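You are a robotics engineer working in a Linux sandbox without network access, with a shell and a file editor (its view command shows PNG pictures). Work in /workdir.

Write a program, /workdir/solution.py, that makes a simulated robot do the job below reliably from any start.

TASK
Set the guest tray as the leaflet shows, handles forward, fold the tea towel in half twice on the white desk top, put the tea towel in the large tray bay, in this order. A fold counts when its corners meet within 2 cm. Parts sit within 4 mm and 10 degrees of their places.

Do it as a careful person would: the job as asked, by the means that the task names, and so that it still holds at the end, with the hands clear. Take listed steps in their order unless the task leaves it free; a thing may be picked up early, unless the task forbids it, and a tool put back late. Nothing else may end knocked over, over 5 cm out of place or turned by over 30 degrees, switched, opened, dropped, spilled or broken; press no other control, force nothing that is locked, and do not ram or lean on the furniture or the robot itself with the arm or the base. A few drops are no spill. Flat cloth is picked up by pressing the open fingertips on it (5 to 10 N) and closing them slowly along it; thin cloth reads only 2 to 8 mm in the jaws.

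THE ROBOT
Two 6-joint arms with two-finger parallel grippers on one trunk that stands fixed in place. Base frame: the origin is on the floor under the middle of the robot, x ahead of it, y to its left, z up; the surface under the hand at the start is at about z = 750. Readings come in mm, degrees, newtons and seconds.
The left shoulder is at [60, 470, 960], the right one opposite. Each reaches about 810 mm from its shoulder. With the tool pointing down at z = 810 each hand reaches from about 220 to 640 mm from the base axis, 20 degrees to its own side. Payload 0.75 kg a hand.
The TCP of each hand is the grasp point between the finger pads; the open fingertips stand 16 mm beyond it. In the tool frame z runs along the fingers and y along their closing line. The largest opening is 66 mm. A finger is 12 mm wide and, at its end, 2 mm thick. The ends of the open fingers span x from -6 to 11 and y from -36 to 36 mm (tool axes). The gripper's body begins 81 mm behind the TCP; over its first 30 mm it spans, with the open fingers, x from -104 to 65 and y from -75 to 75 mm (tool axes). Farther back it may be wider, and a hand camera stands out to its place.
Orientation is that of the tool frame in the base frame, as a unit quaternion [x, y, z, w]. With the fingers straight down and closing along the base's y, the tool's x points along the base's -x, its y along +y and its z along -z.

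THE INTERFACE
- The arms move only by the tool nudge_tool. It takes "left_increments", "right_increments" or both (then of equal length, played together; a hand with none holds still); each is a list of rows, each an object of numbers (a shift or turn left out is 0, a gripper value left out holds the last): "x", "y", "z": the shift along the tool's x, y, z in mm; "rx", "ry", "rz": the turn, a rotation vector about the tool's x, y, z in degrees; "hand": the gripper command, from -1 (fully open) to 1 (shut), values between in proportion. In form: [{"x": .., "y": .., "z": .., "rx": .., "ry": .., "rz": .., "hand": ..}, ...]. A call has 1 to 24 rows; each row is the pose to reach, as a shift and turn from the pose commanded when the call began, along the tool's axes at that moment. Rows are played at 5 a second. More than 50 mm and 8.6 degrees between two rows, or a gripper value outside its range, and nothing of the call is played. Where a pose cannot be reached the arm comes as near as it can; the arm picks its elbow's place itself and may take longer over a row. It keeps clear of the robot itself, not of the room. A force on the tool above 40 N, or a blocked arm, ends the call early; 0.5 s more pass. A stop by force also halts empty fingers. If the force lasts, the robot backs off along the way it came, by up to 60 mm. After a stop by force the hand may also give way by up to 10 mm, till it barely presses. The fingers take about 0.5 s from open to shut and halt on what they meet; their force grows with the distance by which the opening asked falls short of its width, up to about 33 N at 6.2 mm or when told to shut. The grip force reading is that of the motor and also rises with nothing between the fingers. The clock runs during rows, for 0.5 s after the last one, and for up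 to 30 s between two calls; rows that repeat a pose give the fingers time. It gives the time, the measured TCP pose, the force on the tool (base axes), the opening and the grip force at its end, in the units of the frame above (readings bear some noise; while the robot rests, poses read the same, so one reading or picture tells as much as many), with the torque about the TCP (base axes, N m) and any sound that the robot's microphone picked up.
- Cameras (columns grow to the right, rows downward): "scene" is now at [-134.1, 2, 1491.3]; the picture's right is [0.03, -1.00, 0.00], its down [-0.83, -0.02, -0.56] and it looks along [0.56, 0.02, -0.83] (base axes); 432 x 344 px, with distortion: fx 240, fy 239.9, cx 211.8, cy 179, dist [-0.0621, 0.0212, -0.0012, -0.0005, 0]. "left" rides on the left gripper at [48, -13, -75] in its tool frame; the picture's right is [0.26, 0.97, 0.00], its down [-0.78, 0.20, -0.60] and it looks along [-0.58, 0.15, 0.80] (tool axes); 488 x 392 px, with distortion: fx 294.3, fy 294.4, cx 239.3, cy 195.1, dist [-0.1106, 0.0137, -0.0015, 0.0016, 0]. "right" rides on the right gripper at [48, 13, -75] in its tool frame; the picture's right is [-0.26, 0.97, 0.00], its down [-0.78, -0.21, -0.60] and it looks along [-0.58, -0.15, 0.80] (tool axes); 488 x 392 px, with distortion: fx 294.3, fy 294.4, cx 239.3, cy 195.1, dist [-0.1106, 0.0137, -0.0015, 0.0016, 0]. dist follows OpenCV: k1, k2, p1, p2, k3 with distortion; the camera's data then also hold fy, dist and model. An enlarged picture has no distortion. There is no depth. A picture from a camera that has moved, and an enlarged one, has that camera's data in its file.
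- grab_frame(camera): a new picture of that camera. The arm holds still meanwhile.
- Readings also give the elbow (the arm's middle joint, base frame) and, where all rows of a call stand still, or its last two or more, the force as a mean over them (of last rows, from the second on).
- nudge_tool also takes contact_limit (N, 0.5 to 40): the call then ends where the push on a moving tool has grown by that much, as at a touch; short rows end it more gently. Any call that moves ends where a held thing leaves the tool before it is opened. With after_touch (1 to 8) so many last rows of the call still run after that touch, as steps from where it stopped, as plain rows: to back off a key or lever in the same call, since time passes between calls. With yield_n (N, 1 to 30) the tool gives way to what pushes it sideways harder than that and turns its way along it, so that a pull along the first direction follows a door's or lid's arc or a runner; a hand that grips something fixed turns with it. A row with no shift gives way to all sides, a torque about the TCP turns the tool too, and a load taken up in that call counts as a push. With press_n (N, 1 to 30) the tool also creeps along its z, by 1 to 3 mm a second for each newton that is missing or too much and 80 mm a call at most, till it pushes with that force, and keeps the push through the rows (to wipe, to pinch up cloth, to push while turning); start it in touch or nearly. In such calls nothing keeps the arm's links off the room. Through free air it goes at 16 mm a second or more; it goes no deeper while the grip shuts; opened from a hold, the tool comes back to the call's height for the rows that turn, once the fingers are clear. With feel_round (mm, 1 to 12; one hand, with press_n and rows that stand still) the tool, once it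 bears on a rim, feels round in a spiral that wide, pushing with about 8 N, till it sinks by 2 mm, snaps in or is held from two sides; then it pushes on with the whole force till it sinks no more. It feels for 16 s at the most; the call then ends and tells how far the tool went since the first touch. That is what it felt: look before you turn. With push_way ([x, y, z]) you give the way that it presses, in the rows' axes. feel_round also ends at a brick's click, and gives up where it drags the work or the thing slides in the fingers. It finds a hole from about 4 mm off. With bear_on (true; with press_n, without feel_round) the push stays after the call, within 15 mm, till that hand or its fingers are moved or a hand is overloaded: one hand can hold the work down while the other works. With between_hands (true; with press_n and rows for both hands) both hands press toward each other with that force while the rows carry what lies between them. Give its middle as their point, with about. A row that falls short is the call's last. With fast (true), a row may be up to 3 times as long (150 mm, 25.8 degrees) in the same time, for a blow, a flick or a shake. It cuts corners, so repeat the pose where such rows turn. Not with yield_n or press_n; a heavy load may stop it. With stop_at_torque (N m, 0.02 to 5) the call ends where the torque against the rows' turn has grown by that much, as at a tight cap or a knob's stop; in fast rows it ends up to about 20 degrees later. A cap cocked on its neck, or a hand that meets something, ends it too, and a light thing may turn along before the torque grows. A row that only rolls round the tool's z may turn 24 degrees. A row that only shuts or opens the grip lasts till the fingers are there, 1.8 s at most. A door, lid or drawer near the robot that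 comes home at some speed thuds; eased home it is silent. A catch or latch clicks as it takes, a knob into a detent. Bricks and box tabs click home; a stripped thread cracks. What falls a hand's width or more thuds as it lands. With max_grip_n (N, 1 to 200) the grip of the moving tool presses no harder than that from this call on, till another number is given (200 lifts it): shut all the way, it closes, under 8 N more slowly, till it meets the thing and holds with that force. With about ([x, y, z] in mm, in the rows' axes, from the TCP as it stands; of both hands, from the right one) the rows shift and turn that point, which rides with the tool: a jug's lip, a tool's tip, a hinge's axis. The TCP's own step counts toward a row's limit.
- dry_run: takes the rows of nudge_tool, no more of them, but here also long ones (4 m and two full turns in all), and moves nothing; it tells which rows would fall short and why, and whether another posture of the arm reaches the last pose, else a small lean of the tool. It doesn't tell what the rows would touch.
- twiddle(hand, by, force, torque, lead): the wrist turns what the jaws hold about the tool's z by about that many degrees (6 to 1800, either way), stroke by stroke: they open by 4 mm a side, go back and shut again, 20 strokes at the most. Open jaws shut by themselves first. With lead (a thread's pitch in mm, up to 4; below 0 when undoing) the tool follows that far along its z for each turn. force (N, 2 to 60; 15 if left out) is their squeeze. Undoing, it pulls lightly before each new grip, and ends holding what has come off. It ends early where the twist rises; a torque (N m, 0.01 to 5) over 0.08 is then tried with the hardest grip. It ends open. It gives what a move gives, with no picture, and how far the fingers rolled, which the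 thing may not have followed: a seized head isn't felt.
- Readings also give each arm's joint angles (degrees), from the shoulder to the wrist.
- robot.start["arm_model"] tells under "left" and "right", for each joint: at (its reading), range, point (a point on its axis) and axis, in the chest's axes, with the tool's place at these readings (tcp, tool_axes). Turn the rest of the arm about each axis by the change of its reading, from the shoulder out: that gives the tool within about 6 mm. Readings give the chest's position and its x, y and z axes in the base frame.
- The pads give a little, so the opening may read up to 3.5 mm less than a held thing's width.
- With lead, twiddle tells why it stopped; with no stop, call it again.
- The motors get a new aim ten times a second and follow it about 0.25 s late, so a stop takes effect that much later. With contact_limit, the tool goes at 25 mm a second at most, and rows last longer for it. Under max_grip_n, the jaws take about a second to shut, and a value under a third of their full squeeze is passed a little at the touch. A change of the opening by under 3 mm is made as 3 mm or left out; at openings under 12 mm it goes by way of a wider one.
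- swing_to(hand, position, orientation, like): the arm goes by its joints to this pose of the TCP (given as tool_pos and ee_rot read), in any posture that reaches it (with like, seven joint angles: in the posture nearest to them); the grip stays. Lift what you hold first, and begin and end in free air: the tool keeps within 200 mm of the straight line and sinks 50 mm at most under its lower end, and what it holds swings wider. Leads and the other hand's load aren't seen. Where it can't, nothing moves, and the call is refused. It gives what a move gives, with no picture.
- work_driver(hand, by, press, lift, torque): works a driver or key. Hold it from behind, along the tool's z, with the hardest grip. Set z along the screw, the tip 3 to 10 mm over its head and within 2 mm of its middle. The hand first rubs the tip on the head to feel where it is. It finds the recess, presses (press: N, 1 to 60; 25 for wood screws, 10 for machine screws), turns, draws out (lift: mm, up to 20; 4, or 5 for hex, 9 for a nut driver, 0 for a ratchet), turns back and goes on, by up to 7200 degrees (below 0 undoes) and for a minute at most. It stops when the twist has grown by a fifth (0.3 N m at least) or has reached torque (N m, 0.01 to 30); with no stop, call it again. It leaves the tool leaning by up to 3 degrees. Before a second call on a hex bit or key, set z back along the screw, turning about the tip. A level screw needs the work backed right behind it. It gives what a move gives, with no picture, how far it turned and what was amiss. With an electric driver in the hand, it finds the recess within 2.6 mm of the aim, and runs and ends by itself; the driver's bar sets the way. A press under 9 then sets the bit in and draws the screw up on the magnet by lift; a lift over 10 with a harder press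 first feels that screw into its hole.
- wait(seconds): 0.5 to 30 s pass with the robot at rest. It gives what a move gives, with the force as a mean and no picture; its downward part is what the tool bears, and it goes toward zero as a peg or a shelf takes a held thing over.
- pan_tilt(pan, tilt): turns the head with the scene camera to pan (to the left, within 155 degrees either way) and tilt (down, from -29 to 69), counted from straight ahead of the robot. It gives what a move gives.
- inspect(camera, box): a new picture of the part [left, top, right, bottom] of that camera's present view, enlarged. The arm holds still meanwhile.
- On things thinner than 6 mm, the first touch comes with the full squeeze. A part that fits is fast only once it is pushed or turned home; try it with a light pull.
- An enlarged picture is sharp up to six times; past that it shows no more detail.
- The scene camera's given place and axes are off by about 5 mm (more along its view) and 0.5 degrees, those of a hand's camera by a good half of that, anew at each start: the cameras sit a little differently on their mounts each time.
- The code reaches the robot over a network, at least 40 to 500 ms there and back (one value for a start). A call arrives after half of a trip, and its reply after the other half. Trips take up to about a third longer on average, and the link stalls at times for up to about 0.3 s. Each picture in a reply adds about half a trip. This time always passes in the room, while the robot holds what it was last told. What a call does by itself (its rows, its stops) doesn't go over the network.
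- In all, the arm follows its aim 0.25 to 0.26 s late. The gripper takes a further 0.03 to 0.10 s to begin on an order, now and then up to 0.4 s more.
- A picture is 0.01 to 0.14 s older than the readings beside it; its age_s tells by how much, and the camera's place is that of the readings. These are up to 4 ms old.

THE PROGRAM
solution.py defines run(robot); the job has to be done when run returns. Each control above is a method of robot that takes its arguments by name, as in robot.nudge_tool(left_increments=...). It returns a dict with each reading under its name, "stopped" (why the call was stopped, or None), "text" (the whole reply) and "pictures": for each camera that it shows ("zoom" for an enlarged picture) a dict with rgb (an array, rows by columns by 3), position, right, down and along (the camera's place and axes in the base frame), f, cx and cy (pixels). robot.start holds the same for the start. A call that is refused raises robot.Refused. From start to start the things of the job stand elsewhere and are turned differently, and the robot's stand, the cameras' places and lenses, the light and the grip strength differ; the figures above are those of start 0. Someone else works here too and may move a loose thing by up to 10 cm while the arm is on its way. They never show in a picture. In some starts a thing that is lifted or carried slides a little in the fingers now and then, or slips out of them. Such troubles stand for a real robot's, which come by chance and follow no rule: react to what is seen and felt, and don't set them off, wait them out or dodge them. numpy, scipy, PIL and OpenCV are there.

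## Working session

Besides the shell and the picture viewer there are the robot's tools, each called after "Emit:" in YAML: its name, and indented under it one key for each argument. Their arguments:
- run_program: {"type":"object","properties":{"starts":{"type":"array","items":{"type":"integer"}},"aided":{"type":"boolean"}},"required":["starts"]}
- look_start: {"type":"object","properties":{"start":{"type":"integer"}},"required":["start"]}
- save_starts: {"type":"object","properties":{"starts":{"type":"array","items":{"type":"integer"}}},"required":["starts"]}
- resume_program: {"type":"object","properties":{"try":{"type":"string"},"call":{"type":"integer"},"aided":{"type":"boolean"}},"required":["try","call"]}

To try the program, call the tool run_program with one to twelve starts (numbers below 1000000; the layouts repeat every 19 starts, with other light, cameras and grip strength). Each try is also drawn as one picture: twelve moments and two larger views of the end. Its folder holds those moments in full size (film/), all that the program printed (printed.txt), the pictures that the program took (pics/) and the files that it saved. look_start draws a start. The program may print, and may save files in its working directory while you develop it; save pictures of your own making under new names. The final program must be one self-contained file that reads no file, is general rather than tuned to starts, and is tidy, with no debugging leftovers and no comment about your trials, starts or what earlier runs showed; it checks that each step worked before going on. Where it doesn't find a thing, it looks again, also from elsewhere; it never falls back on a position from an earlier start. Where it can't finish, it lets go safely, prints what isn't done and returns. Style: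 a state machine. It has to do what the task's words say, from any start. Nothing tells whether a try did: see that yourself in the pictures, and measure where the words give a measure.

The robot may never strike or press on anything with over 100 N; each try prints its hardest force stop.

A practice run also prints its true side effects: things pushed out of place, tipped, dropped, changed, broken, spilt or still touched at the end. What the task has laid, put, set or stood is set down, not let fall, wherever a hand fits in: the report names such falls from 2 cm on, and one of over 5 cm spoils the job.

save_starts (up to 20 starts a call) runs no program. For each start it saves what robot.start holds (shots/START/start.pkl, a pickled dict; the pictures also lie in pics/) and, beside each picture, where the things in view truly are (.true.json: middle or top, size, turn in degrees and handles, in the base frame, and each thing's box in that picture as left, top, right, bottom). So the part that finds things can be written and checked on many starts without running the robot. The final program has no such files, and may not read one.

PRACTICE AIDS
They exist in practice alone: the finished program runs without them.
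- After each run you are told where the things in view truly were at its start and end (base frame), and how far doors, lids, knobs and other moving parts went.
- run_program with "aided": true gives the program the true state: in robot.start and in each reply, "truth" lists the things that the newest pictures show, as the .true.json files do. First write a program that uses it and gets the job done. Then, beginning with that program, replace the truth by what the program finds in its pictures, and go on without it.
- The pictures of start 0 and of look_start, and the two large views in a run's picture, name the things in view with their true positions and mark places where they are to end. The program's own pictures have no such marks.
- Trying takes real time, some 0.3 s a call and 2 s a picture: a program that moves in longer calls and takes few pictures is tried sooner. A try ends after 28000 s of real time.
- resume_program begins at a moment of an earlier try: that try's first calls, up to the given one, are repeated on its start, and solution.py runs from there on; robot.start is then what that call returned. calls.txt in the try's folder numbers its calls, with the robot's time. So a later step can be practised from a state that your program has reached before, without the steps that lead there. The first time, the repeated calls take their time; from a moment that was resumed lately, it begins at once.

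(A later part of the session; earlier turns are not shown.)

```bash
cd /workdir && wc -l src/*.py && cat mk.sh && cat ed.py && cat src/a_base.py
```

```text
  272 src/a_base.py
  432 src/b_vision.py
  212 src/c_cell.py
  168 src/d_parts.py
  132 src/e_sight.py
  274 src/f_cloth.py
  135 src/g_job.py
 1625 total
cd /workdir; cat src/[a-z]_*.py dev1.py "$@" > solution.py; python3 names.py; date
def sub(f,a,b):
    f='/workdir/'+f; s=open(f).read(); assert s.count(a)==1,(f,a,s.count(a)); open(f,'w').write(s.replace(a,b))
def between(f,a,b,new):
    f='/workdir/'+f; s=open(f).read(); assert s.count(a)==1,(f,a,s.count(a)); i=s.index(a); j=s.index(b,i) if b else len(s); open(f,'w').write(s[:i]+new+s[j:])
A,B,C,D,E,F,G='src/a_base.py src/b_vision.py src/c_cell.py src/d_parts.py src/e_sight.py src/f_cloth.py src/g_job.py'.split()
import cv2
import numpy as np
from scipy.interpolate import PchipInterpolator

DESK = 750.0
UP, LEVEL = np.array([0.0, 0.0, 1.0]), np.array([1.0, 1.0, 0.0])
SIDES = ("left", "right")


class Trouble(Exception):
    """A step did not work out as planned."""


class GiveUp(Trouble):
    """The job cannot be finished."""


# ---------------------------------------------------------------- geometry

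def turn(vector):
    """Rotation matrix of a rotation vector in degrees."""
    return cv2.Rodrigues(np.radians(np.asarray(vector, float)))[0]


def turn_vector(rotation):
    """Rotation vector, in degrees, of a rotation matrix."""
    skew = np.array([rotation[2, 1] - rotation[1, 2], rotation[0, 2] - rotation[2, 0],
                     rotation[1, 0] - rotation[0, 1]]) / 2
    sine, cosine = np.linalg.norm(skew), (np.trace(rotation[:3, :3]) - 1) / 2
    if cosine < -0.9:
        return np.degrees(cv2.Rodrigues(np.ascontiguousarray(rotation[:3, :3]))[0].ravel())
    return np.degrees(skew * np.arctan2(sine, cosine) / max(sine, 1e-12))


def pose(position=(0, 0, 0), rotation=np.eye(3)):
    matrix = np.eye(4)
    matrix[:3, :3], matrix[:3, 3] = rotation, position
    return matrix


def small_pose(six):
    return pose(six[:3], turn(six[3:6]))


def inverse(matrix):
    return pose(-matrix[:3, 3] @ matrix[:3, :3], matrix[:3, :3].T)


def apply(matrix, points):
    return np.asarray(points, float) @ matrix[:3, :3].T + matrix[:3, 3]


def raised(matrix, height):
    return pose(matrix[:3, 3] + height * UP, matrix[:3, :3])


def spun(matrix, degrees):
    return matrix @ pose(rotation=turn([0, 0, degrees]))


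def heading(degrees):
    """Level unit vector(s) of the given bearing(s)."""
    angle = np.radians(degrees)
    return np.stack([np.cos(angle), np.sin(angle), 0 * angle], -1)


def bearing(vector):
    return np.degrees(np.arctan2(vector[1], vector[0]))


def wrap(degrees):
    return (degrees + 180) % 360 - 180


def unit(vector):
    return vector / (np.linalg.norm(vector, axis=-1, keepdims=True) + 1e-12)


def tool_pose(point, yaw, lean, at=(0, 0, 0)):
    """Pose that has the tool's point `at` on `point`, the fingers leaning toward `yaw`."""
    rotation = turn([0, 0, yaw]) @ turn([0, 180 - lean, 0])
    return pose(point - rotation @ np.asarray(at, float), rotation)


# -------------------------------------------------------------------- arms

SHOULDER = {"left": np.array([60.0, 470.0, 960.0]), "right": np.array([60.0, -470.0, 960.0])}
UPPER_ARM, FOREARM, HAND = np.array([59.55, 0.0, 300.0]), 300.0, 199.5
WRIST_TO_TOOL = turn([0, 90, 0])
JOINT_LOW = np.array([-120, -95, 16, -120, 14, -168])
JOINT_HIGH = np.array([120, 66, 170, 120, 120, 168])
LINK_WEIGHT = np.array([[0, 0, 0], [.8, .7, .9], [0, .7, .9], [0, 0, .9], [0, 0, .9], [0, 0, .9]]) * 9.81e-3


def chain(side, q):
    """Tool pose of the ideal arm and the torques that its weight puts on the joints."""
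    frames = [turn([0, 0, q[0]])]
    for vector in ([0, q[1], 0], [0, q[2] - 90, 0], [q[3], 0, 0], [0, q[4], 0], [q[5], 0, 0]):
        frames.append(frames[-1] @ turn(vector))
    shoulder = SHOULDER[side]
    elbow = shoulder + frames[1] @ UPPER_ARM
    wrist = elbow + frames[2][:, 0] * FOREARM
    axes = np.array([frame[:, k] for frame, k in zip(frames, (2, 1, 1, 0, 1, 0))])
    pivots = np.array([shoulder, shoulder, elbow, wrist, wrist, wrist])
    masses = np.array([.3 * shoulder + .7 * elbow, (elbow + wrist) / 2, wrist + 100 * axes[5]])
    lever = LINK_WEIGHT @ masses - LINK_WEIGHT.sum(1)[:, None] * pivots
    torque = lever[:, 0] * axes[:, 1] - lever[:, 1] * axes[:, 0]
    return pose(wrist + HAND * axes[5], frames[5] @ WRIST_TO_TOOL), torque


def joints_for(side, tool):
    """Joint angles of the ideal arm for a tool pose, or None beyond its reach."""
    wrist = tool[:3, 3] - HAND * tool[:3, 2] - SHOULDER[side]
    span, upper = np.linalg.norm(wrist), np.linalg.norm(UPPER_ARM)
    if not 30 < span < upper + FOREARM:
        return None
    at_shoulder = np.degrees(np.arccos((upper ** 2 + span ** 2 - FOREARM ** 2) / (2 * upper * span)))
    at_elbow = np.degrees(np.arccos((upper ** 2 + FOREARM ** 2 - span ** 2) / (2 * upper * FOREARM)))
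    slant = np.degrees(np.arccos(wrist[2] / span)) - at_shoulder
    q1 = slant - np.degrees(np.arctan2(UPPER_ARM[0], UPPER_ARM[2]))
    pitch = slant + 90 - at_elbow
    m = (turn([0, 0, bearing(wrist)]) @ turn([0, pitch, 0])).T @ tool[:3, :3] @ WRIST_TO_TOOL.T
    wrist_angles = np.arctan2(m[1, 0], -m[2, 0]), np.arccos(np.clip(m[0, 0], -1, 1)), np.arctan2(m[0, 1], m[0, 2])
    return np.r_[bearing(wrist), q1, pitch - q1 + 90, np.degrees(wrist_angles)]


def true_pose(side, q, errors):
    """Where the tool really is, given the arm's errors: joint zeros, flex, and seat of the base."""
    bent = q + errors[:6] + np.r_[0, errors[6:10], 0] * chain(side, q)[1]
    return base_error(side, errors) @ chain(side, bent)[0]


def base_error(side, errors):
    return pose(SHOULDER[side]) @ small_pose(errors[10:16]) @ pose(-SHOULDER[side])


def sag_and_slack(torque):
    """How far each soft joint sags under load, and how far friction holds it back."""
    sag = np.array([0, .1, 0, 0, .08, 0]) + np.array([0, .15, .125, 0, .5, 0]) * torque
    slack = np.array([.3, .12, 0, .12, .12, .35]) + np.array([0, .08, .13, 0, 0, 0]) * abs(torque)
    return sag, slack


class Arm:
    """Moves one arm to true poses, making up for its errors, sag and friction."""

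    def __init__(self, robot, side, errors):
        self.robot, self.side, self.errors = robot, side, errors
        self.read(robot.start)
        self.aimed = self.q

    def read(self, reply):
        x, y, z, w = unit(np.array(reply[self.side + "_ee_rot"], float))
        angle = np.degrees(2 * np.arctan2(np.linalg.norm([x, y, z]), w))
        self.q = joints_for(self.side, pose(reply[self.side + "_tool_pos"], turn(unit(np.array([x, y, z])) * angle)))
        self.opening = reply[self.side + "_opening"]
        self.force = np.array(reply[self.side + "_wrist_force"])

    def tool(self, q=None):
        return true_pose(self.side, self.q if q is None else q, self.errors())

    def solve(self, tool, rough=False):
        """Joint readings at which the tool really has this pose, or None."""
        errors = self.errors()
        q = joints_for(self.side, inverse(base_error(self.side, errors)) @ tool)
        if q is None:
            return None
        q = q - errors[:6]
        if not rough:
            q = q - np.r_[0, errors[6:10], 0] * chain(self.side, q)[1]
        q[5] = wrap(q[5])
        return q

    def margin(self, tool):
        """Degrees that the tightest joint has to spare at this pose."""
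        q = self.solve(tool, rough=True)
        return -90.0 if q is None else min((q - JOINT_LOW).min(), (JOINT_HIGH - q).min())

    def ease(self, tool):
        """Like `margin`, but wary of a stretched elbow, where the arm is hard to steer."""
        q = self.solve(tool, rough=True)
        return -90.0 if q is None else min((q - JOINT_LOW).min() + 6, (JOINT_HIGH - q).min() + 6, q[2] - 22)

    def within_reach(self, tool):
        """The pose, drawn toward the shoulder as far as the arm needs."""
        tool = tool.copy()
        for _ in range(40):
            if self.ease(tool) < 6:
                tool[:3, 3] += 4 * unit((SHOULDER[self.side] - tool[:3, 3]) * LEVEL)
        return tool

    def command(self, q, way=0):
        """The pose to ask for so that the joints get to q, turning this way against their friction."""
        sag, slack = sag_and_slack(chain(self.side, q)[1])
        return chain(self.side, q - sag + slack * way)[0]

    def send(self, rows, **options):
        reply = self.robot.nudge_tool(**{self.side + "_increments": rows}, **options)
        self.read(reply)
        if reply["stopped"]:
            raise Trouble(f"the {self.side} arm was stopped: {reply['stopped']}")

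    def play(self, path, **options):
        """Go through a list of joint readings, and end with no push left on the joints."""
        for part in np.array_split(np.array(path), -(-len(path) // 20)):
            origin = inverse(self.command(self.q + np.clip((self.aimed - self.q) / 2, -.3, .3)))
            last, way, commands = self.q, np.zeros(6), []
            for q in part:
                turning = abs(q - last) > 0.05
                way, last = np.where(turning, np.sign(q - last), way), np.where(turning, q, last)
                commands.append(self.command(q, way))
            rows, self.aimed = [np.zeros(6)], part[-1]
            for command in commands + 2 * commands[-1:] + [self.command(self.aimed)]:
                row = np.r_[(origin @ command)[:3, 3], turn_vector(origin @ command)]
                length = np.linalg.norm((row - rows[-1]).reshape(2, 3), axis=1) / [48, 8.4]
                rows += list(np.linspace(rows[-1], row, int(length.max()) + 2)[1:])
            for first in range(1, len(rows), 24):
                steps = [inverse(small_pose(rows[first - 1])) @ small_pose(row) for row in rows[first:first + 24]]
                self.send([dict(zip(("x", "y", "z", "rx", "ry", "rz"), np.r_[step[:3, 3], turn_vector(step)].tolist()))
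                           for step in steps], **options)
            if abs(self.q - self.aimed).max() > 12:
                raise Trouble(f"the {self.side} hand fell short of its aim")

    def paced(self, joints_at, speed):
        """Cut a path (a function on 0..1) into rows that start and end gently."""
        marks = np.linspace(0, 1, 61)
        tools = [chain(self.side, joints_at(mark))[0] for mark in marks]
        steps = [inverse(a) @ b for a, b in zip(tools, tools[1:])]
        effort = np.cumsum([0] + [max(np.linalg.norm(step[:3, 3]) / speed,
                                      np.linalg.norm(turn_vector(step)) / 6.0, 1e-6) for step in steps])
        shares = np.cumsum(np.r_[.5, np.ones(int(effort[-1])), .5]) if effort[-1] > .5 else np.ones(1)
        return [joints_at(mark) for mark in np.interp(shares / shares[-1] * effort[-1], effort, marks)]

    def swing(self, route, speed=27.0):
        """Go by way of these joint readings, all joints turning evenly between them."""
        route = np.array(route)
        marks = np.cumsum(np.r_[0, abs(np.diff(route, axis=0)).max(1) + 1e-6])
        self.play(self.paced(lambda t: np.array([np.interp(t * marks[-1], marks, angles) for angles in route.T]), speed))

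    def follow(self, tool_at, speed=20.0, **options):
        """Lead the tool from where it is along a path of true poses (a function on 0..1)."""
        def joints_at(t):
            q = self.solve(tool_at(t))
            if q is None:
                raise Trouble(f"the path is beyond the reach of the {self.side} arm")
            return q
        lag = self.q - joints_at(0)
        self.play(self.paced(lambda t: joints_at(t) + (1 - t) ** 2 * lag, speed), **options)

    def line(self, goal, speed=20.0):
        start = self.tool()
        swivel = turn_vector(start[:3, :3].T @ goal[:3, :3])
        self.follow(lambda t: pose(start[:3, 3] + t * (goal - start)[:3, 3], start[:3, :3] @ turn(t * swivel)), speed)

    def settle(self, point, at=(0, 0, 0), within=1.0, tries=3, **options):
        """Bring the tool's point `at` onto a nearby `point`, by the shoulder and the wrist alone."""
        fine = np.eye(6)[[1, 3, 4]]
        for _ in range(tries):
            start = end = self.q
            if np.linalg.norm((point - apply(self.tool(), at)) * [1, 1, .4]) < within:
                break
            for _ in range(2):
                here = apply(self.tool(end), at)
                slopes = np.array([apply(self.tool(end + .1 * step), at) - here for step in fine]) / .1
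                end = end + np.linalg.solve(slopes.T, point - here) @ fine
            end = np.where(abs(end - start) > .12, end, start)
            self.play(self.paced(lambda t: start + t * (end - start), 7), **options)
        return point - apply(self.tool(), at)

    def jaws(self, *openings, **options):
        """Set the jaws to these openings (mm), a row each, with the arm standing still."""
        self.send([{"hand": float(np.clip(1 - opening / 33, -1, 1))} for opening in openings], **options)
```

```bash
cd /workdir && cat src/f_cloth.py
```

```text
# ---------------------------------------------------------- handling the towel

TIPS = np.array([2.7, 0.0, 16.0])
TOWEL_BOX = box_corners((200, 100), (790, 650), DESK + 10)
PINCH_FORCE = 7
# Carrying an edge over: radius of its arc, how far in from the arc and how high it peaks, and its slack.
MIDDLE_ARC = (128, 0, 158, -10)
MIDDLE_SHIFT = 0
FLAP_ARCS = {1: (132, 35, 150, -12), -1: (132, 35, 150, -12)}
# Where the fingertips end, from the spot that the cloth in them is to cover: along, to the left, up.
MIDDLE_AIM = (-6, -16, 9)
FLAP_AIMS = {1: (-6, -14, 17), -1: (8, -4, 17)}
END_PINCH = (72, 36, 0)  # in from the open side, opening, outer finger beyond the end
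END_LIFT, END_SHORT, END_DROP = 220, 16, 15
SWEEP = (1, 33)
CUFF_FIT = .82
TOP_AIM = (6, -4)
BAY_PINCH = 44


class ClothHand:
    """The moves of a hand that works cloth with its fingertips."""

    def __init__(self, cell, arm):
        self.cell, self.arm = cell, arm

    def tips(self):
        return apply(self.arm.tool(), TIPS)

    def yaw(self):
        return bearing(self.arm.tool()[:3, 1]) - 90

    def reach(self, point, yaw, toward=None, tilt=np.zeros(3)):
        """Pose with the fingertips on a point, leaning toward a bearing no more than the arm and the wall need."""
        toward = bearing(point - SHOULDER[self.arm.side]) if toward is None else toward
        upright = turn(np.cross(tilt, UP)) @ tool_pose(point, yaw, 0)[:3, :3]
        for lean in range(60):
            rotation = turn(-lean * heading(toward + 90)) @ upright
            tool = raised(pose(point - rotation @ TIPS, rotation), 4.6 * abs(rotation[2, 0]) + abs(rotation[2, 1]))
            q = self.arm.solve(tool)
            clear = apply(tool, GRIPPER)[:, 0].max() < self.cell.wall() - 14
            if q is not None and q[2] > 34 and self.arm.margin(tool) > 0 and clear:
                return tool
        raise Trouble("a place on the towel is out of reach")

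    def flat_reach(self, point, yaw):
        """Like `reach`, with both fingertips at one height."""
        facing_out = abs(wrap(yaw - bearing(point - SHOULDER[self.arm.side]))) < 90
        return self.reach(point, yaw, yaw if facing_out else yaw + 180)

    def push_way(self):
        """The way to press, in the tool's axes, so that the soft arm bears straight down."""
        arm = self.arm
        slopes = np.array([apply(arm.tool(arm.q + .1 * step), TIPS) - self.tips() for step in np.eye(6)])
        give = slopes.T @ (np.array([.15, .15, .125, .5, .5, .5]) * slopes[:, 2])
        return (-unit(give) @ arm.tool()[:3, :3]).tolist()

    def press(self, tool, opening, force):
        """Come down on the cloth with open fingers."""
        arm = self.arm
        self.cell.travel(arm, raised(tool, 35))
        arm.jaws(opening, opening, max_grip_n=200)
        arm.line(raised(tool, 8))
        arm.line(raised(tool, 1.5), 6)
        arm.settle(apply(tool, TIPS) + 1.5 * UP, TIPS, 1.5, 1)
        arm.jaws(*[opening] * 8, press_n=force, push_way=self.push_way())

    def pinch(self, point, height, yaw, opening):
        self.press(self.flat_reach(point * LEVEL + (DESK + height) * UP, yaw), opening, PINCH_FORCE)
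        self.arm.jaws(*np.linspace(opening, 0, int(opening / 4) + 1), 0, 0, press_n=PINCH_FORCE, push_way=self.push_way())
        self.check_hold()

    def check_hold(self):
        if self.arm.opening < .6:
            raise Trouble("the fingers hold no cloth")

    def lead(self, tools, speed=14.0, **options):
        """Lead the fingertips on a smooth path through these poses."""
        tools = [self.arm.tool()] + tools
        first = tools[0][:3, :3]
        knots = np.array([np.r_[apply(tool, TIPS), turn_vector(tool[:3, :3] @ first.T)] for tool in tools])
        marks = np.r_[0, np.cumsum(np.linalg.norm(np.diff(knots, axis=0), axis=1) + .01)]
        path = PchipInterpolator(marks / marks[-1], knots)

        def tool_at(t):
            rotation = turn(path(t)[3:]) @ first
            return pose(path(t)[:3] - rotation @ TIPS, rotation)

        self.arm.follow(tool_at, speed, **options)

    def carry(self, tools, speed=14.0):
        self.lead(tools, speed)
        self.check_hold()

    def lift(self, height):
        tool = raised(self.arm.tool(), height)
        self.lead([tool if self.arm.ease(tool) > 8 else self.reach(self.tips() + height * UP, self.yaw())], 10)

    def release(self):
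        self.arm.jaws(16, 32, 32)
        self.lift(35)

    def arc(self, start, start_yaw, end, end_yaw, way, arc):
        """Poses that take a pinched edge over a crease that lies across `way`; the second is the peak."""
        radius, peak_in, height, slack = arc
        crease = end * LEVEL + DESK * UP - radius * way
        back = (start - crease) @ way
        aside, turning = (start - crease) * LEVEL - back * way, wrap(start_yaw - end_yaw)
        stations = (((back + peak_in) / 2, .57 * height + 4, .75), (peak_in, height + 6, .5),
                    (.574 * (radius + slack), .819 * (radius + slack) + 4, .28),
                    (.883 * (radius + slack), .47 * (radius + slack) + 4, .1), (radius, end[2] - DESK, 0))
        return [self.reach(crease + out * way + up * UP + share * aside, end_yaw + share * turning)
                for out, up, share in stations]

    def sweep(self, point, way, opening, lean, back, ahead, height):
        """Slip the hindmost fingertip under a cuff that lies toward `back` of a point, and turn it over."""
        yaw = bearing(way) - 90

        def station(out, up):
            tool = self.reach(point * LEVEL + (out + opening / 2) * way + (DESK + up) * UP, yaw, tilt=lean * way)
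            tip = apply(tool, [(x, -np.sign(tool[:3, 1] @ way) * opening / 2, 16) for x in (-1.8, 7.5)])
            return pose(tool[:3, 3] + (point + out * way - tip.mean(0)) * LEVEL + (DESK + up - tip[:, 2].min()) * UP, tool[:3, :3])

        if self.tips()[2] > DESK + 100:
            self.cell.travel(self.arm, station(-back, height + 35))
        self.arm.jaws(*np.linspace(self.arm.opening, opening, 4)[1:], opening)
        self.lead([station(-back, height + 22), station(-back, height + 2)], 7)
        self.lead([station(-back / 2, height), station(0, height + 1), station(ahead / 2, height + 8),
                   station(ahead + 5, height + 16), station(ahead + 10, height + 45)], 6)


class Towel:
    """Folds the towel with the left hand: lengthwise by its middle and its two flaps, then across."""

    def __init__(self, cell):
        self.cell, self.hand = cell, ClothHand(cell, cell.arms["left"])
        self.outline = self.shape = self.flat = None

    def look(self, box=TOWEL_BOX):
        return Sight(self.cell.zoom(box))

    def survey(self):
        """See how the towel lies, with both arms out of the way; None once it has reached the tray."""
        self.cell.make_way()
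        self.outline = self.look(box_corners((200, -200), (790, 650), DESK + 10)).outline()
        if self.outline[:, 1].mean() < self.cell.tray()[1, 3] + TRAY_HALF[1]:
            return None
        self.shape = Shape(self.look(box_corners(self.outline.min(0) - 30, self.outline.max(0) + 30, DESK + 10)))
        if self.shape.measures(TOWEL_LENGTH, TOWEL_WIDTH, 22):
            self.flat = self.shape
        return self.shape

    def lies_in_bay(self):
        """Whether all of the towel shows within the large bay."""
        return (abs(apply(inverse(self.cell.tray()), self.outline)[:, :2] + [RINGS_TO_BAY - 10, 0]) < [108, 145]).all()

    def wanted_shift(self):
        """How far the flat towel should be drawn forward and to the left, to lie clear of the robot and the tray."""
        tray_side = self.cell.tray()[1, 3] + TRAY_HALF[1]
        ahead = max(278 - self.shape.point(self.shape.length - TOWEL_LENGTH + 4, 0)[0], 0)
        return np.array([ahead, np.clip(tray_side + 30 - self.outline[:, 1].min(), 0, .6 * ahead), 0])

    def slide(self):
        """Draw the flat towel forward by its far end, under the open fingertips."""
        hand, shape, shift = self.hand, self.shape, self.wanted_shift()
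        start = shape.point(shape.length - 35, shape.width / 2 - .5 * wrap(bearing(shift) - shape.bearing))
        hand.press(hand.flat_reach(start - 2 * UP, shape.bearing), 66, 3)
        hand.lead([hand.flat_reach(hand.tips() + shift, shape.bearing)], 6, press_n=3, push_way=hand.push_way())
        hand.lift(35)

    def carry_middle(self, attempt):
        """Carry the middle of the right edge onto the left edge; the two ends trail as flaps."""
        hand, shape = self.hand, self.shape
        middle = shape.length / 2 + MIDDLE_SHIFT
        pattern = shape.sight.pattern(shape.frame, np.vstack([patch((-12, 200), (-70, 12), 5), patch((200, 300), (-30, 12), 5)]))
        hand.pinch(shape.point(middle, shape.right_edge(middle) - 8), 1, shape.bearing, 24 + 4 * attempt)
        start, yaw, frame = hand.tips(), hand.yaw(), shape.frame
        aim = np.array(MIDDLE_AIM) + (apply(inverse(frame), start)[0], 0, 0)
        for stations in (slice(2), slice(2, None)):
            frame, _ = self.look().match(pattern, frame)
            hand.carry(hand.arc(start, yaw, apply(frame, aim), bearing(frame[:3, 0]), frame[:3, 1], MIDDLE_ARC)[stations])
        hand.release()

    def lay_flap(self, way, attempt):
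        """Lay the corner of the near (-1) or far (1) flap on the corner below it."""
        hand, shape, opening = self.hand, self.shape, 24 + 2 * attempt
        corner, inward = shape.flap(way)
        self.cell.travel(hand.arm, raised(hand.flat_reach(corner + 10 * heading(inward) - 22 * heading(inward - 90), inward - 90), 55))
        hand.arm.jaws(40, 40)
        seen, halving, fit = Sight(self.cell.photo(hand.arm)).corner(corner, inward, 12)
        if fit > .7:
            corner, inward = seen, halving
        hand.pinch(corner + (opening / 2 - 2) * heading(inward), 1, inward - 90, opening)
        end = apply(shape.frame, np.array(FLAP_AIMS[way]) + (shape.length * (way > 0), 0, 0))
        stations = hand.arc(hand.tips(), inward - 90, end, shape.bearing - 42 * way, shape.left, FLAP_ARCS[way])
        hand.carry(stations[:2])
        hand.carry(stations[2:])
        hand.release()

    def fold_across(self, attempt):
        """Lay the near end of the strip on its far end."""
        hand, shape = self.hand, self.shape
        across, opening, outside = END_PINCH
        opening += 4 * attempt
        near, far = shape.end(across, -1), shape.end(across, 1) - 4
        pattern = shape.sight.pattern(shape.frame, patch((far - 70, far + 16), (-170, 16), 5))
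        hand.pinch(shape.point(near + opening / 2 - outside, across), 3, shape.bearing - 90, opening)
        start, yaw = hand.tips() * LEVEL + DESK * UP, shape.bearing - 90
        hand.carry([hand.reach(start + 10 * shape.along + 80 * UP, yaw)], 10)
        hand.carry([hand.reach(start + 25 * shape.along + END_LIFT * UP, yaw)], 10)
        frame, aim = shape.frame, np.array([far - opening + outside + END_SHORT, -across, END_DROP])
        for ahead, aside, swing, share in (((-150, 10), 32, 10, .55), ((-18, 18), 18, 4, 1)):
            above = hand.tips()
            frame, _ = self.look().match(pattern, frame, ahead, aside, swing)
            end, yaw = apply(frame, aim), bearing(frame[:3, 0]) - 90
            hand.carry([hand.reach(end + (1 - share) * (above - end + 27 * UP), yaw)], 10)
        for _ in range(2):
            miss = self.top_miss(frame @ pose((far, 0, 0)))
            if np.linalg.norm(miss) < 6:
                break
            end = hand.tips() * LEVEL + end[2] * UP - miss
            hand.carry([hand.reach((above + end) / 2 + 10 * UP, yaw), hand.reach(above - miss, yaw)], 10)
            frame, _ = self.look().match(pattern, moved := frame)
            end += apply(frame, aim) - apply(moved, aim)
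            hand.carry([hand.reach(end, yaw)], 10)
        else:
            self.top_miss(frame @ pose((far, 0, 0)))
        if SWEEP[0] == 1:
            hand.sweep(hand.tips(), frame[:3, 0], 66, 8, SWEEP[1], 40, 11)
        else:
            hand.release()
            hand.sweep(hand.tips(), frame[:3, 0], 0, 20, SWEEP[1], 40, 11)

    def top_miss(self, corner):
        """How far the corner of the ply on top lies from where it should, by the pattern that the ply shows."""
        flat, goal = self.flat, corner @ pose((*TOP_AIM, 10), turn([0, 180, 0]))
        seen, fit = self.look().match(flat.sight.pattern(flat.frame, patch((55, 175), (-125, -12))), goal, (-24, 28), 24, 8)
        return (seen - goal)[:3, 3] * (fit > .7)

    def top_fit(self):
        """How well the far end of the packet shows the pattern of the ply that should lie on top."""
        shape, flat = self.shape, self.flat
        frame = raised(shape.frame, 10) @ pose((shape.length - 10, 0, 0), turn([0, 180, 0]))
        frame, body = shape.sight.match(flat.sight.pattern(flat.frame, patch((55, 175), (-125, -12))), frame, (-24, 24), 16, 6)
        end, fit = shape.sight.match(flat.sight.pattern(flat.frame, patch((6, 56), (-125, -6), 3)), frame, (-6, 6), 4, 2)
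        return body, fit, end

    def has_cuff(self):
        return self.top_fit()[1] < CUFF_FIT

    def open_cuff(self, attempt):
        shape = self.shape
        self.hand.sweep(shape.point(shape.length - 50, (55, 30, 90)[attempt % 3]), shape.along, 0, 20, 45, 40, 11)

    def move_to_bay(self, attempt):
        """Lead the packet by its crease over the tray's rim, and lay it in the large bay."""
        hand, shape, tray = self.hand, self.shape, self.cell.tray()
        across, opening, way = shape.width / 2, BAY_PINCH + 4 * attempt, -tray[:3, 1]
        yaw, last = shape.bearing - 90, bearing(tray[:3, 0])
        hand.pinch(shape.point(shape.end(across, -1) + opening / 2 - 5, across), 7, yaw, opening)
        start = hand.tips()
        rim, end = apply(tray, [(-RINGS_TO_BAY - 15, 190, 0), (-RINGS_TO_BAY, -90, 0)])

        def station(point, height, share):
            return hand.reach(point * LEVEL + (DESK + height) * UP, yaw + share * (last - yaw))

        hand.carry([station(start - 15 * shape.along + 5 * way, 25, .05),
                    station(np.array([rim[0] - 15, .7 * start[1] + .3 * rim[1], 0]), 30, .45), station(rim, 40, .9)], 8)
        self.cell.touch_tray(1)
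        hand.carry([station((rim + end) / 2, 40, 1), station(end - 50 * way, 35, 1), station(end, 17, 1)], 8)
        hand.arm.jaws(10, 20, 20)
        hand.arm.line(hand.arm.tool() @ pose((0, 0, -45)), 8)
```

```bash
cd /workdir && cat src/e_sight.py && cat src/g_job.py
```

```text
# ------------------------------------------------------------ seeing the towel

TOWEL_LENGTH, TOWEL_WIDTH = 416.0, 296.0
TOWEL_LEVEL = DESK + 3


def patch(xs, ys, step=4.0):
    """Grid points that fill a level rectangle, given by its ranges in x and y."""
    return np.mgrid[xs[0]:xs[1]:step, ys[0]:ys[1]:step, 0:1].reshape(3, -1).T


def lying(point, degrees):
    """A level frame on the towel, with its x along this bearing."""
    return pose(point * LEVEL + TOWEL_LEVEL * UP, turn([0, 0, degrees]))


class Sight:
    """A picture read as cloth: the towel is warmer in tone than the desk, and its stripes are green."""

    def __init__(self, picture):
        self.picture = picture
        red, green, blue = np.moveaxis(np.log(cv2.GaussianBlur(picture.rgb, (0, 0), .7) + 6), -1, 0)
        warmth, stripes = green - blue, green - red
        lit = (green > np.percentile(green, 85) - .7) & (picture.clear > .99)
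        desk = lit & (abs(warmth - np.percentile(warmth[lit], 15)) < .04)
        warmth, stripes = warmth - np.median(warmth[desk]), stripes - np.median(stripes[desk])
        cloth = np.clip((warmth - np.maximum(.5 * stripes, -1.5 * stripes - .02) - .068) / .04, -1, 1)
        told = ((green > np.median(green[desk]) - 1.1) | (stripes > .15)) * picture.clear
        self.features = np.dstack([cloth, np.clip(stripes / .12, 0, 2), np.ones_like(cloth)]) * told[..., None]

    def at(self, points):
        """For each point: towel (1) or not (-1), how green, and whether the picture tells."""
        return sample(self.features, self.picture.pixels(points))

    def cover(self, points):
        """The share of these points that the towel covers."""
        cloth, _, told = self.at(points).T
        return (cloth > 0).sum() / max(told.sum(), 1)

    def outline(self, low=SEARCH_LOW, high=SEARCH_HIGH):
        """Points round the largest striped patch within a box."""
        points = self.picture.plan(TOWEL_LEVEL, low, high, 1.5)[0]
        cloth, stripes, _ = np.moveaxis(self.at(points), -1, 0)
        mask = cv2.morphologyEx((cloth > 0).astype(np.uint8), cv2.MORPH_OPEN, np.ones((3, 3), np.uint8))
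        contours = cv2.findContours(mask, cv2.RETR_EXTERNAL, cv2.CHAIN_APPROX_NONE)[0]
        for contour in sorted(contours, key=cv2.contourArea, reverse=True):
            inside = cv2.drawContours(np.zeros_like(mask), [contour], 0, 1, cv2.FILLED) > 0
            if cv2.contourArea(contour) > 4000 and np.mean(stripes[inside] > .4) > .15:
                return points[contour[:, 0, 1], contour[:, 0, 0]]
        raise Trouble("the towel is not to be seen")

    def corner(self, near, inward, reach):
        """The best square corner about a point: its place, the bearing that halves it, and its fit (up to 1)."""
        places = near + np.c_[square_of_shifts(reach, 1), np.zeros((2 * reach + 1) ** 2)]
        along, across = np.arange(3, 42, 4.)[:, None, None], np.array([1.5, 4, 7])[:, None]
        rated = []
        for halving in inward + np.arange(-30, 31, 5):
            a, b = heading([halving - 45, halving + 45])
            fits = 0
            for side in (1, -1):
                probes = np.vstack([(along + side * 3) * a + side * across * b, (along + side * 3) * b + side * across * a])
                fits = fits + side * self.at(places[:, None] + probes.reshape(-1, 3))[..., 0].mean(1) / 2
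            rated.append((fits.max(), places[fits > fits.max() - .01].mean(0), halving))
        fit, place, halving = max(rated, key=lambda entry: entry[0])
        return place, halving, fit

    def pattern(self, frame, marks):
        """Those marks (in a frame on the towel) that the picture tells of, and how they look."""
        looks = self.at(apply(frame, marks))
        return marks[looks[:, 2] > .99], looks[looks[:, 2] > .99]

    def match(self, pattern, frame, ahead=(-18, 18), aside=18, swing=4):
        """Slide a frame to where the picture shows a pattern best; gives the frame and the fit (up to 1)."""
        marks, looks = pattern
        middle = pose(marks.mean(0))
        shifts, angles = patch((ahead[0], ahead[1] + 1), (-aside, aside + 1), 4), np.arange(-swing, swing + .1, 2)
        for _ in range(2):
            rated = []
            for angle in angles:
                turned = apply(spun(middle, angle) @ inverse(middle), marks)
                seen = self.at(apply(frame, shifts[:, None] + turned))
                fits = (np.exp(-2 * ((seen - looks) ** 2).sum(-1)) + .5 * (1 - seen[..., 2])).mean(1)
                rated.append((fits.max(), shifts[np.argmax(fits)], angle))
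            fit, shift, angle = max(rated, key=lambda entry: entry[0])
            shifts, angles = shift + patch((-3, 3.1), (-3, 3.1), 1), angle + np.arange(-1.5, 1.6, .25)
        return frame @ pose(shift) @ spun(middle, angle) @ inverse(middle), fit


class Shape:
    """How the towel lies. Its frame is at the near left corner, with x along the left edge."""

    def __init__(self, sight):
        self.sight, outline = sight, sight.outline()
        guess = (cv2.minAreaRect(outline[:, :2].astype(np.float32))[2] + 45) % 90 - 45
        near, far = (sight.corner(outline[np.argmax(outline @ heading(guess + outward))], guess + outward + 180, 10)[0]
                     for outward in (135, 45))
        self.frame, self.length = lying(near, bearing(far - near)), np.linalg.norm(far - near)
        self.outline = apply(inverse(self.frame), outline)
        self.width = -self.outline[:, 1].min()
        self.area = cv2.contourArea(self.outline[:, :2].astype(np.float32))
        self.bearing, self.along, self.left = bearing(far - near), self.frame[:3, 0], self.frame[:3, 1]

    def point(self, along, across):
        """The point so far along the left edge, and so far in from it."""
        return apply(self.frame, (along, -across, 0))

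    def measures(self, length, width, within):
        """Whether the outline is a rectangle of about this size."""
        return (abs(self.length - length) < within and abs(self.width - width) < within
                and self.area > .9 * (length - within / 2) * (width - within / 2))

    def end(self, across, way):
        """How far along lies the near (-1) or far (1) end, so far in from the left edge."""
        lane = self.outline[abs(self.outline[:, 1] + across) < 6, 0]
        return np.median(lane[way * lane > (way * lane).max() - 8])

    def right_edge(self, along):
        """How far in from the left edge lies the right one, so far along."""
        lane = -self.outline[abs(self.outline[:, 0] - along) < 12, 1]
        return np.median(lane[lane > lane.max() - 8])

    def flap(self, way):
        """The corner of the near (-1) or far (1) flap, if it sticks out past the crease, and its inward bearing."""
        inward, waist = 58 if way > 0 else 110, min(map(self.right_edge, self.length / 2 + np.arange(-40, 41, 10)))
        half = self.outline[way * (self.outline[:, 0] - self.length / 2) > -10]
        if -half[:, 1].min() < waist + 17:
            return None
        half = half[half[:, 1] < half[:, 1].min() + 12]
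        place, halving, fit = self.sight.corner(apply(self.frame, half[np.argmin(half @ heading(inward))]), self.bearing + inward, 12)
        return (place, halving) if fit > .6 else None


# --------------------------------------------------------- the state machine

MOST_TROUBLES, MOST_ATTEMPTS = 10, 4


class Job:
    """Each state does one step, and names the state that comes next."""

    def __init__(self, robot):
        self.robot, self.cell = robot, Cell(robot)
        self.world, self.parts, self.towel = self.cell.world, Parts(self.cell), Towel(self.cell)
        self.troubles, self.attempts, self.checkpoint = 0, {}, self.survey

    def survey(self):
        cell = self.cell
        cell.make_way()
        cell.find_rings()
        cell.find_leaflet()
        cell.find_things(self.world.holders + self.world.cups)
        for arm in cell.arms.values():
            cell.make_way(arm)
            cell.calibrate(arm)
        return self.check_tray

    def check_tray(self):
        parts, holders = self.parts, self.world.holders
        self.checkpoint = self.check_tray
        self.cell.check_things()
        for thing in holders + self.world.cups:
            if not thing.found:
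                raise Trouble(f"the {thing} is not to be seen")
        if not all(map(parts.is_set, holders)):
            return self.set_holder
        return self.check_towel if all(map(self.world.cup_in, holders)) else self.set_cup

    def set_holder(self):
        parts = self.parts
        for holder in self.world.holders:
            if not parts.is_set(holder):
                cup = self.world.cup_in(holder)
                parts.hop(cup or holder, parts.free_spot(cup) if cup else parts.place_in_ring(holder))
                return self.set_holder
        return self.check_tray

    def set_cup(self):
        parts, world = self.parts, self.world
        placed = [world.cup_in(holder) for holder in world.holders]
        if all(placed) or not all(map(parts.is_set, world.holders)):
            return self.check_tray
        seat = world.foot(world.holders[placed.index(None)]) * LEVEL + (TRAY_FLOOR + CUP_SEAT) * UP
        free = [cup for cup in world.cups if cup not in placed]
        parts.hop(min(free, key=lambda cup: np.linalg.norm(world.foot(cup) - seat)), pose(seat))
        return self.set_cup

    def attempt(self, step):
        """How often a step has been tried before; it is given up after a few."""
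        self.attempts[step] = self.attempts.get(step, -1) + 1
        if self.attempts[step] >= MOST_ATTEMPTS:
            raise GiveUp(f"{step} did not work")
        return self.attempts[step]

    def check_towel(self):
        towel, self.checkpoint = self.towel, self.check_towel
        shape = towel.survey()
        if shape is None:
            if not towel.lies_in_bay():
                raise GiveUp("the towel lies over the tray's rim")
            return None
        if shape is towel.flat:
            return self.slide_towel if towel.wanted_shift()[0] > 16 and "sliding" not in self.attempts else self.carry_middle
        if shape.length > TOWEL_LENGTH - 50 and shape.width < TOWEL_WIDTH - 50:
            return self.lay_near_flap if shape.flap(-1) else self.lay_far_flap if shape.flap(1) else self.fold_across
        if shape.length < TOWEL_LENGTH / 2 + 50 and shape.width < TOWEL_WIDTH / 2 + 50:
            return self.open_cuff if towel.has_cuff() and self.attempts.get("opening the cuff") != 2 else self.move_to_bay
        raise GiveUp("the towel is crumpled")

    def slide_towel(self):
        self.attempt("sliding")
        self.towel.slide()
        return self.check_towel

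    def carry_middle(self):
        self.towel.carry_middle(self.attempt("carrying the towel's middle over"))
        return self.check_towel

    def lay_far_flap(self):
        self.towel.lay_flap(1, self.attempt("laying the far corner"))
        return self.check_towel

    def lay_near_flap(self):
        self.towel.lay_flap(-1, self.attempt("laying the near corner"))
        return self.check_towel

    def fold_across(self):
        self.towel.fold_across(self.attempt("the second fold"))
        return self.check_towel

    def open_cuff(self):
        self.towel.open_cuff(self.attempt("opening the cuff"))
        return self.check_towel

    def move_to_bay(self):
        self.towel.move_to_bay(self.attempt("moving the towel to the tray"))
        return self.check_towel

    def let_go(self):
        """Put down whatever a hand holds, and lift both hands clear."""
        parts = self.parts
        if parts.in_hand:
            arm, thing, _ = parts.in_hand
            try:
                if arm.opening > 30:
                    parts.put_aside()
            except Trouble:
                pass
            thing.found, parts.in_hand = False, None
        for arm in self.cell.arms.values():
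            if arm.opening < 64:
                arm.jaws(*[32 if arm.opening < 12 else 66] * 3)
            if arm.tool()[2, 3] < DESK + 110:
                arm.line(arm.within_reach(raised(arm.tool(), 45)), 12)

    def run(self):
        state = self.survey
        while state:
            try:
                state = state()
            except Trouble as trouble:
                print(f"{state.__name__}: {trouble}")
                self.troubles += 1
                self.let_go()
                self.cell.touch_tray(3)
                state = None if self.troubles >= MOST_TROUBLES or isinstance(trouble, GiveUp) else self.checkpoint
```

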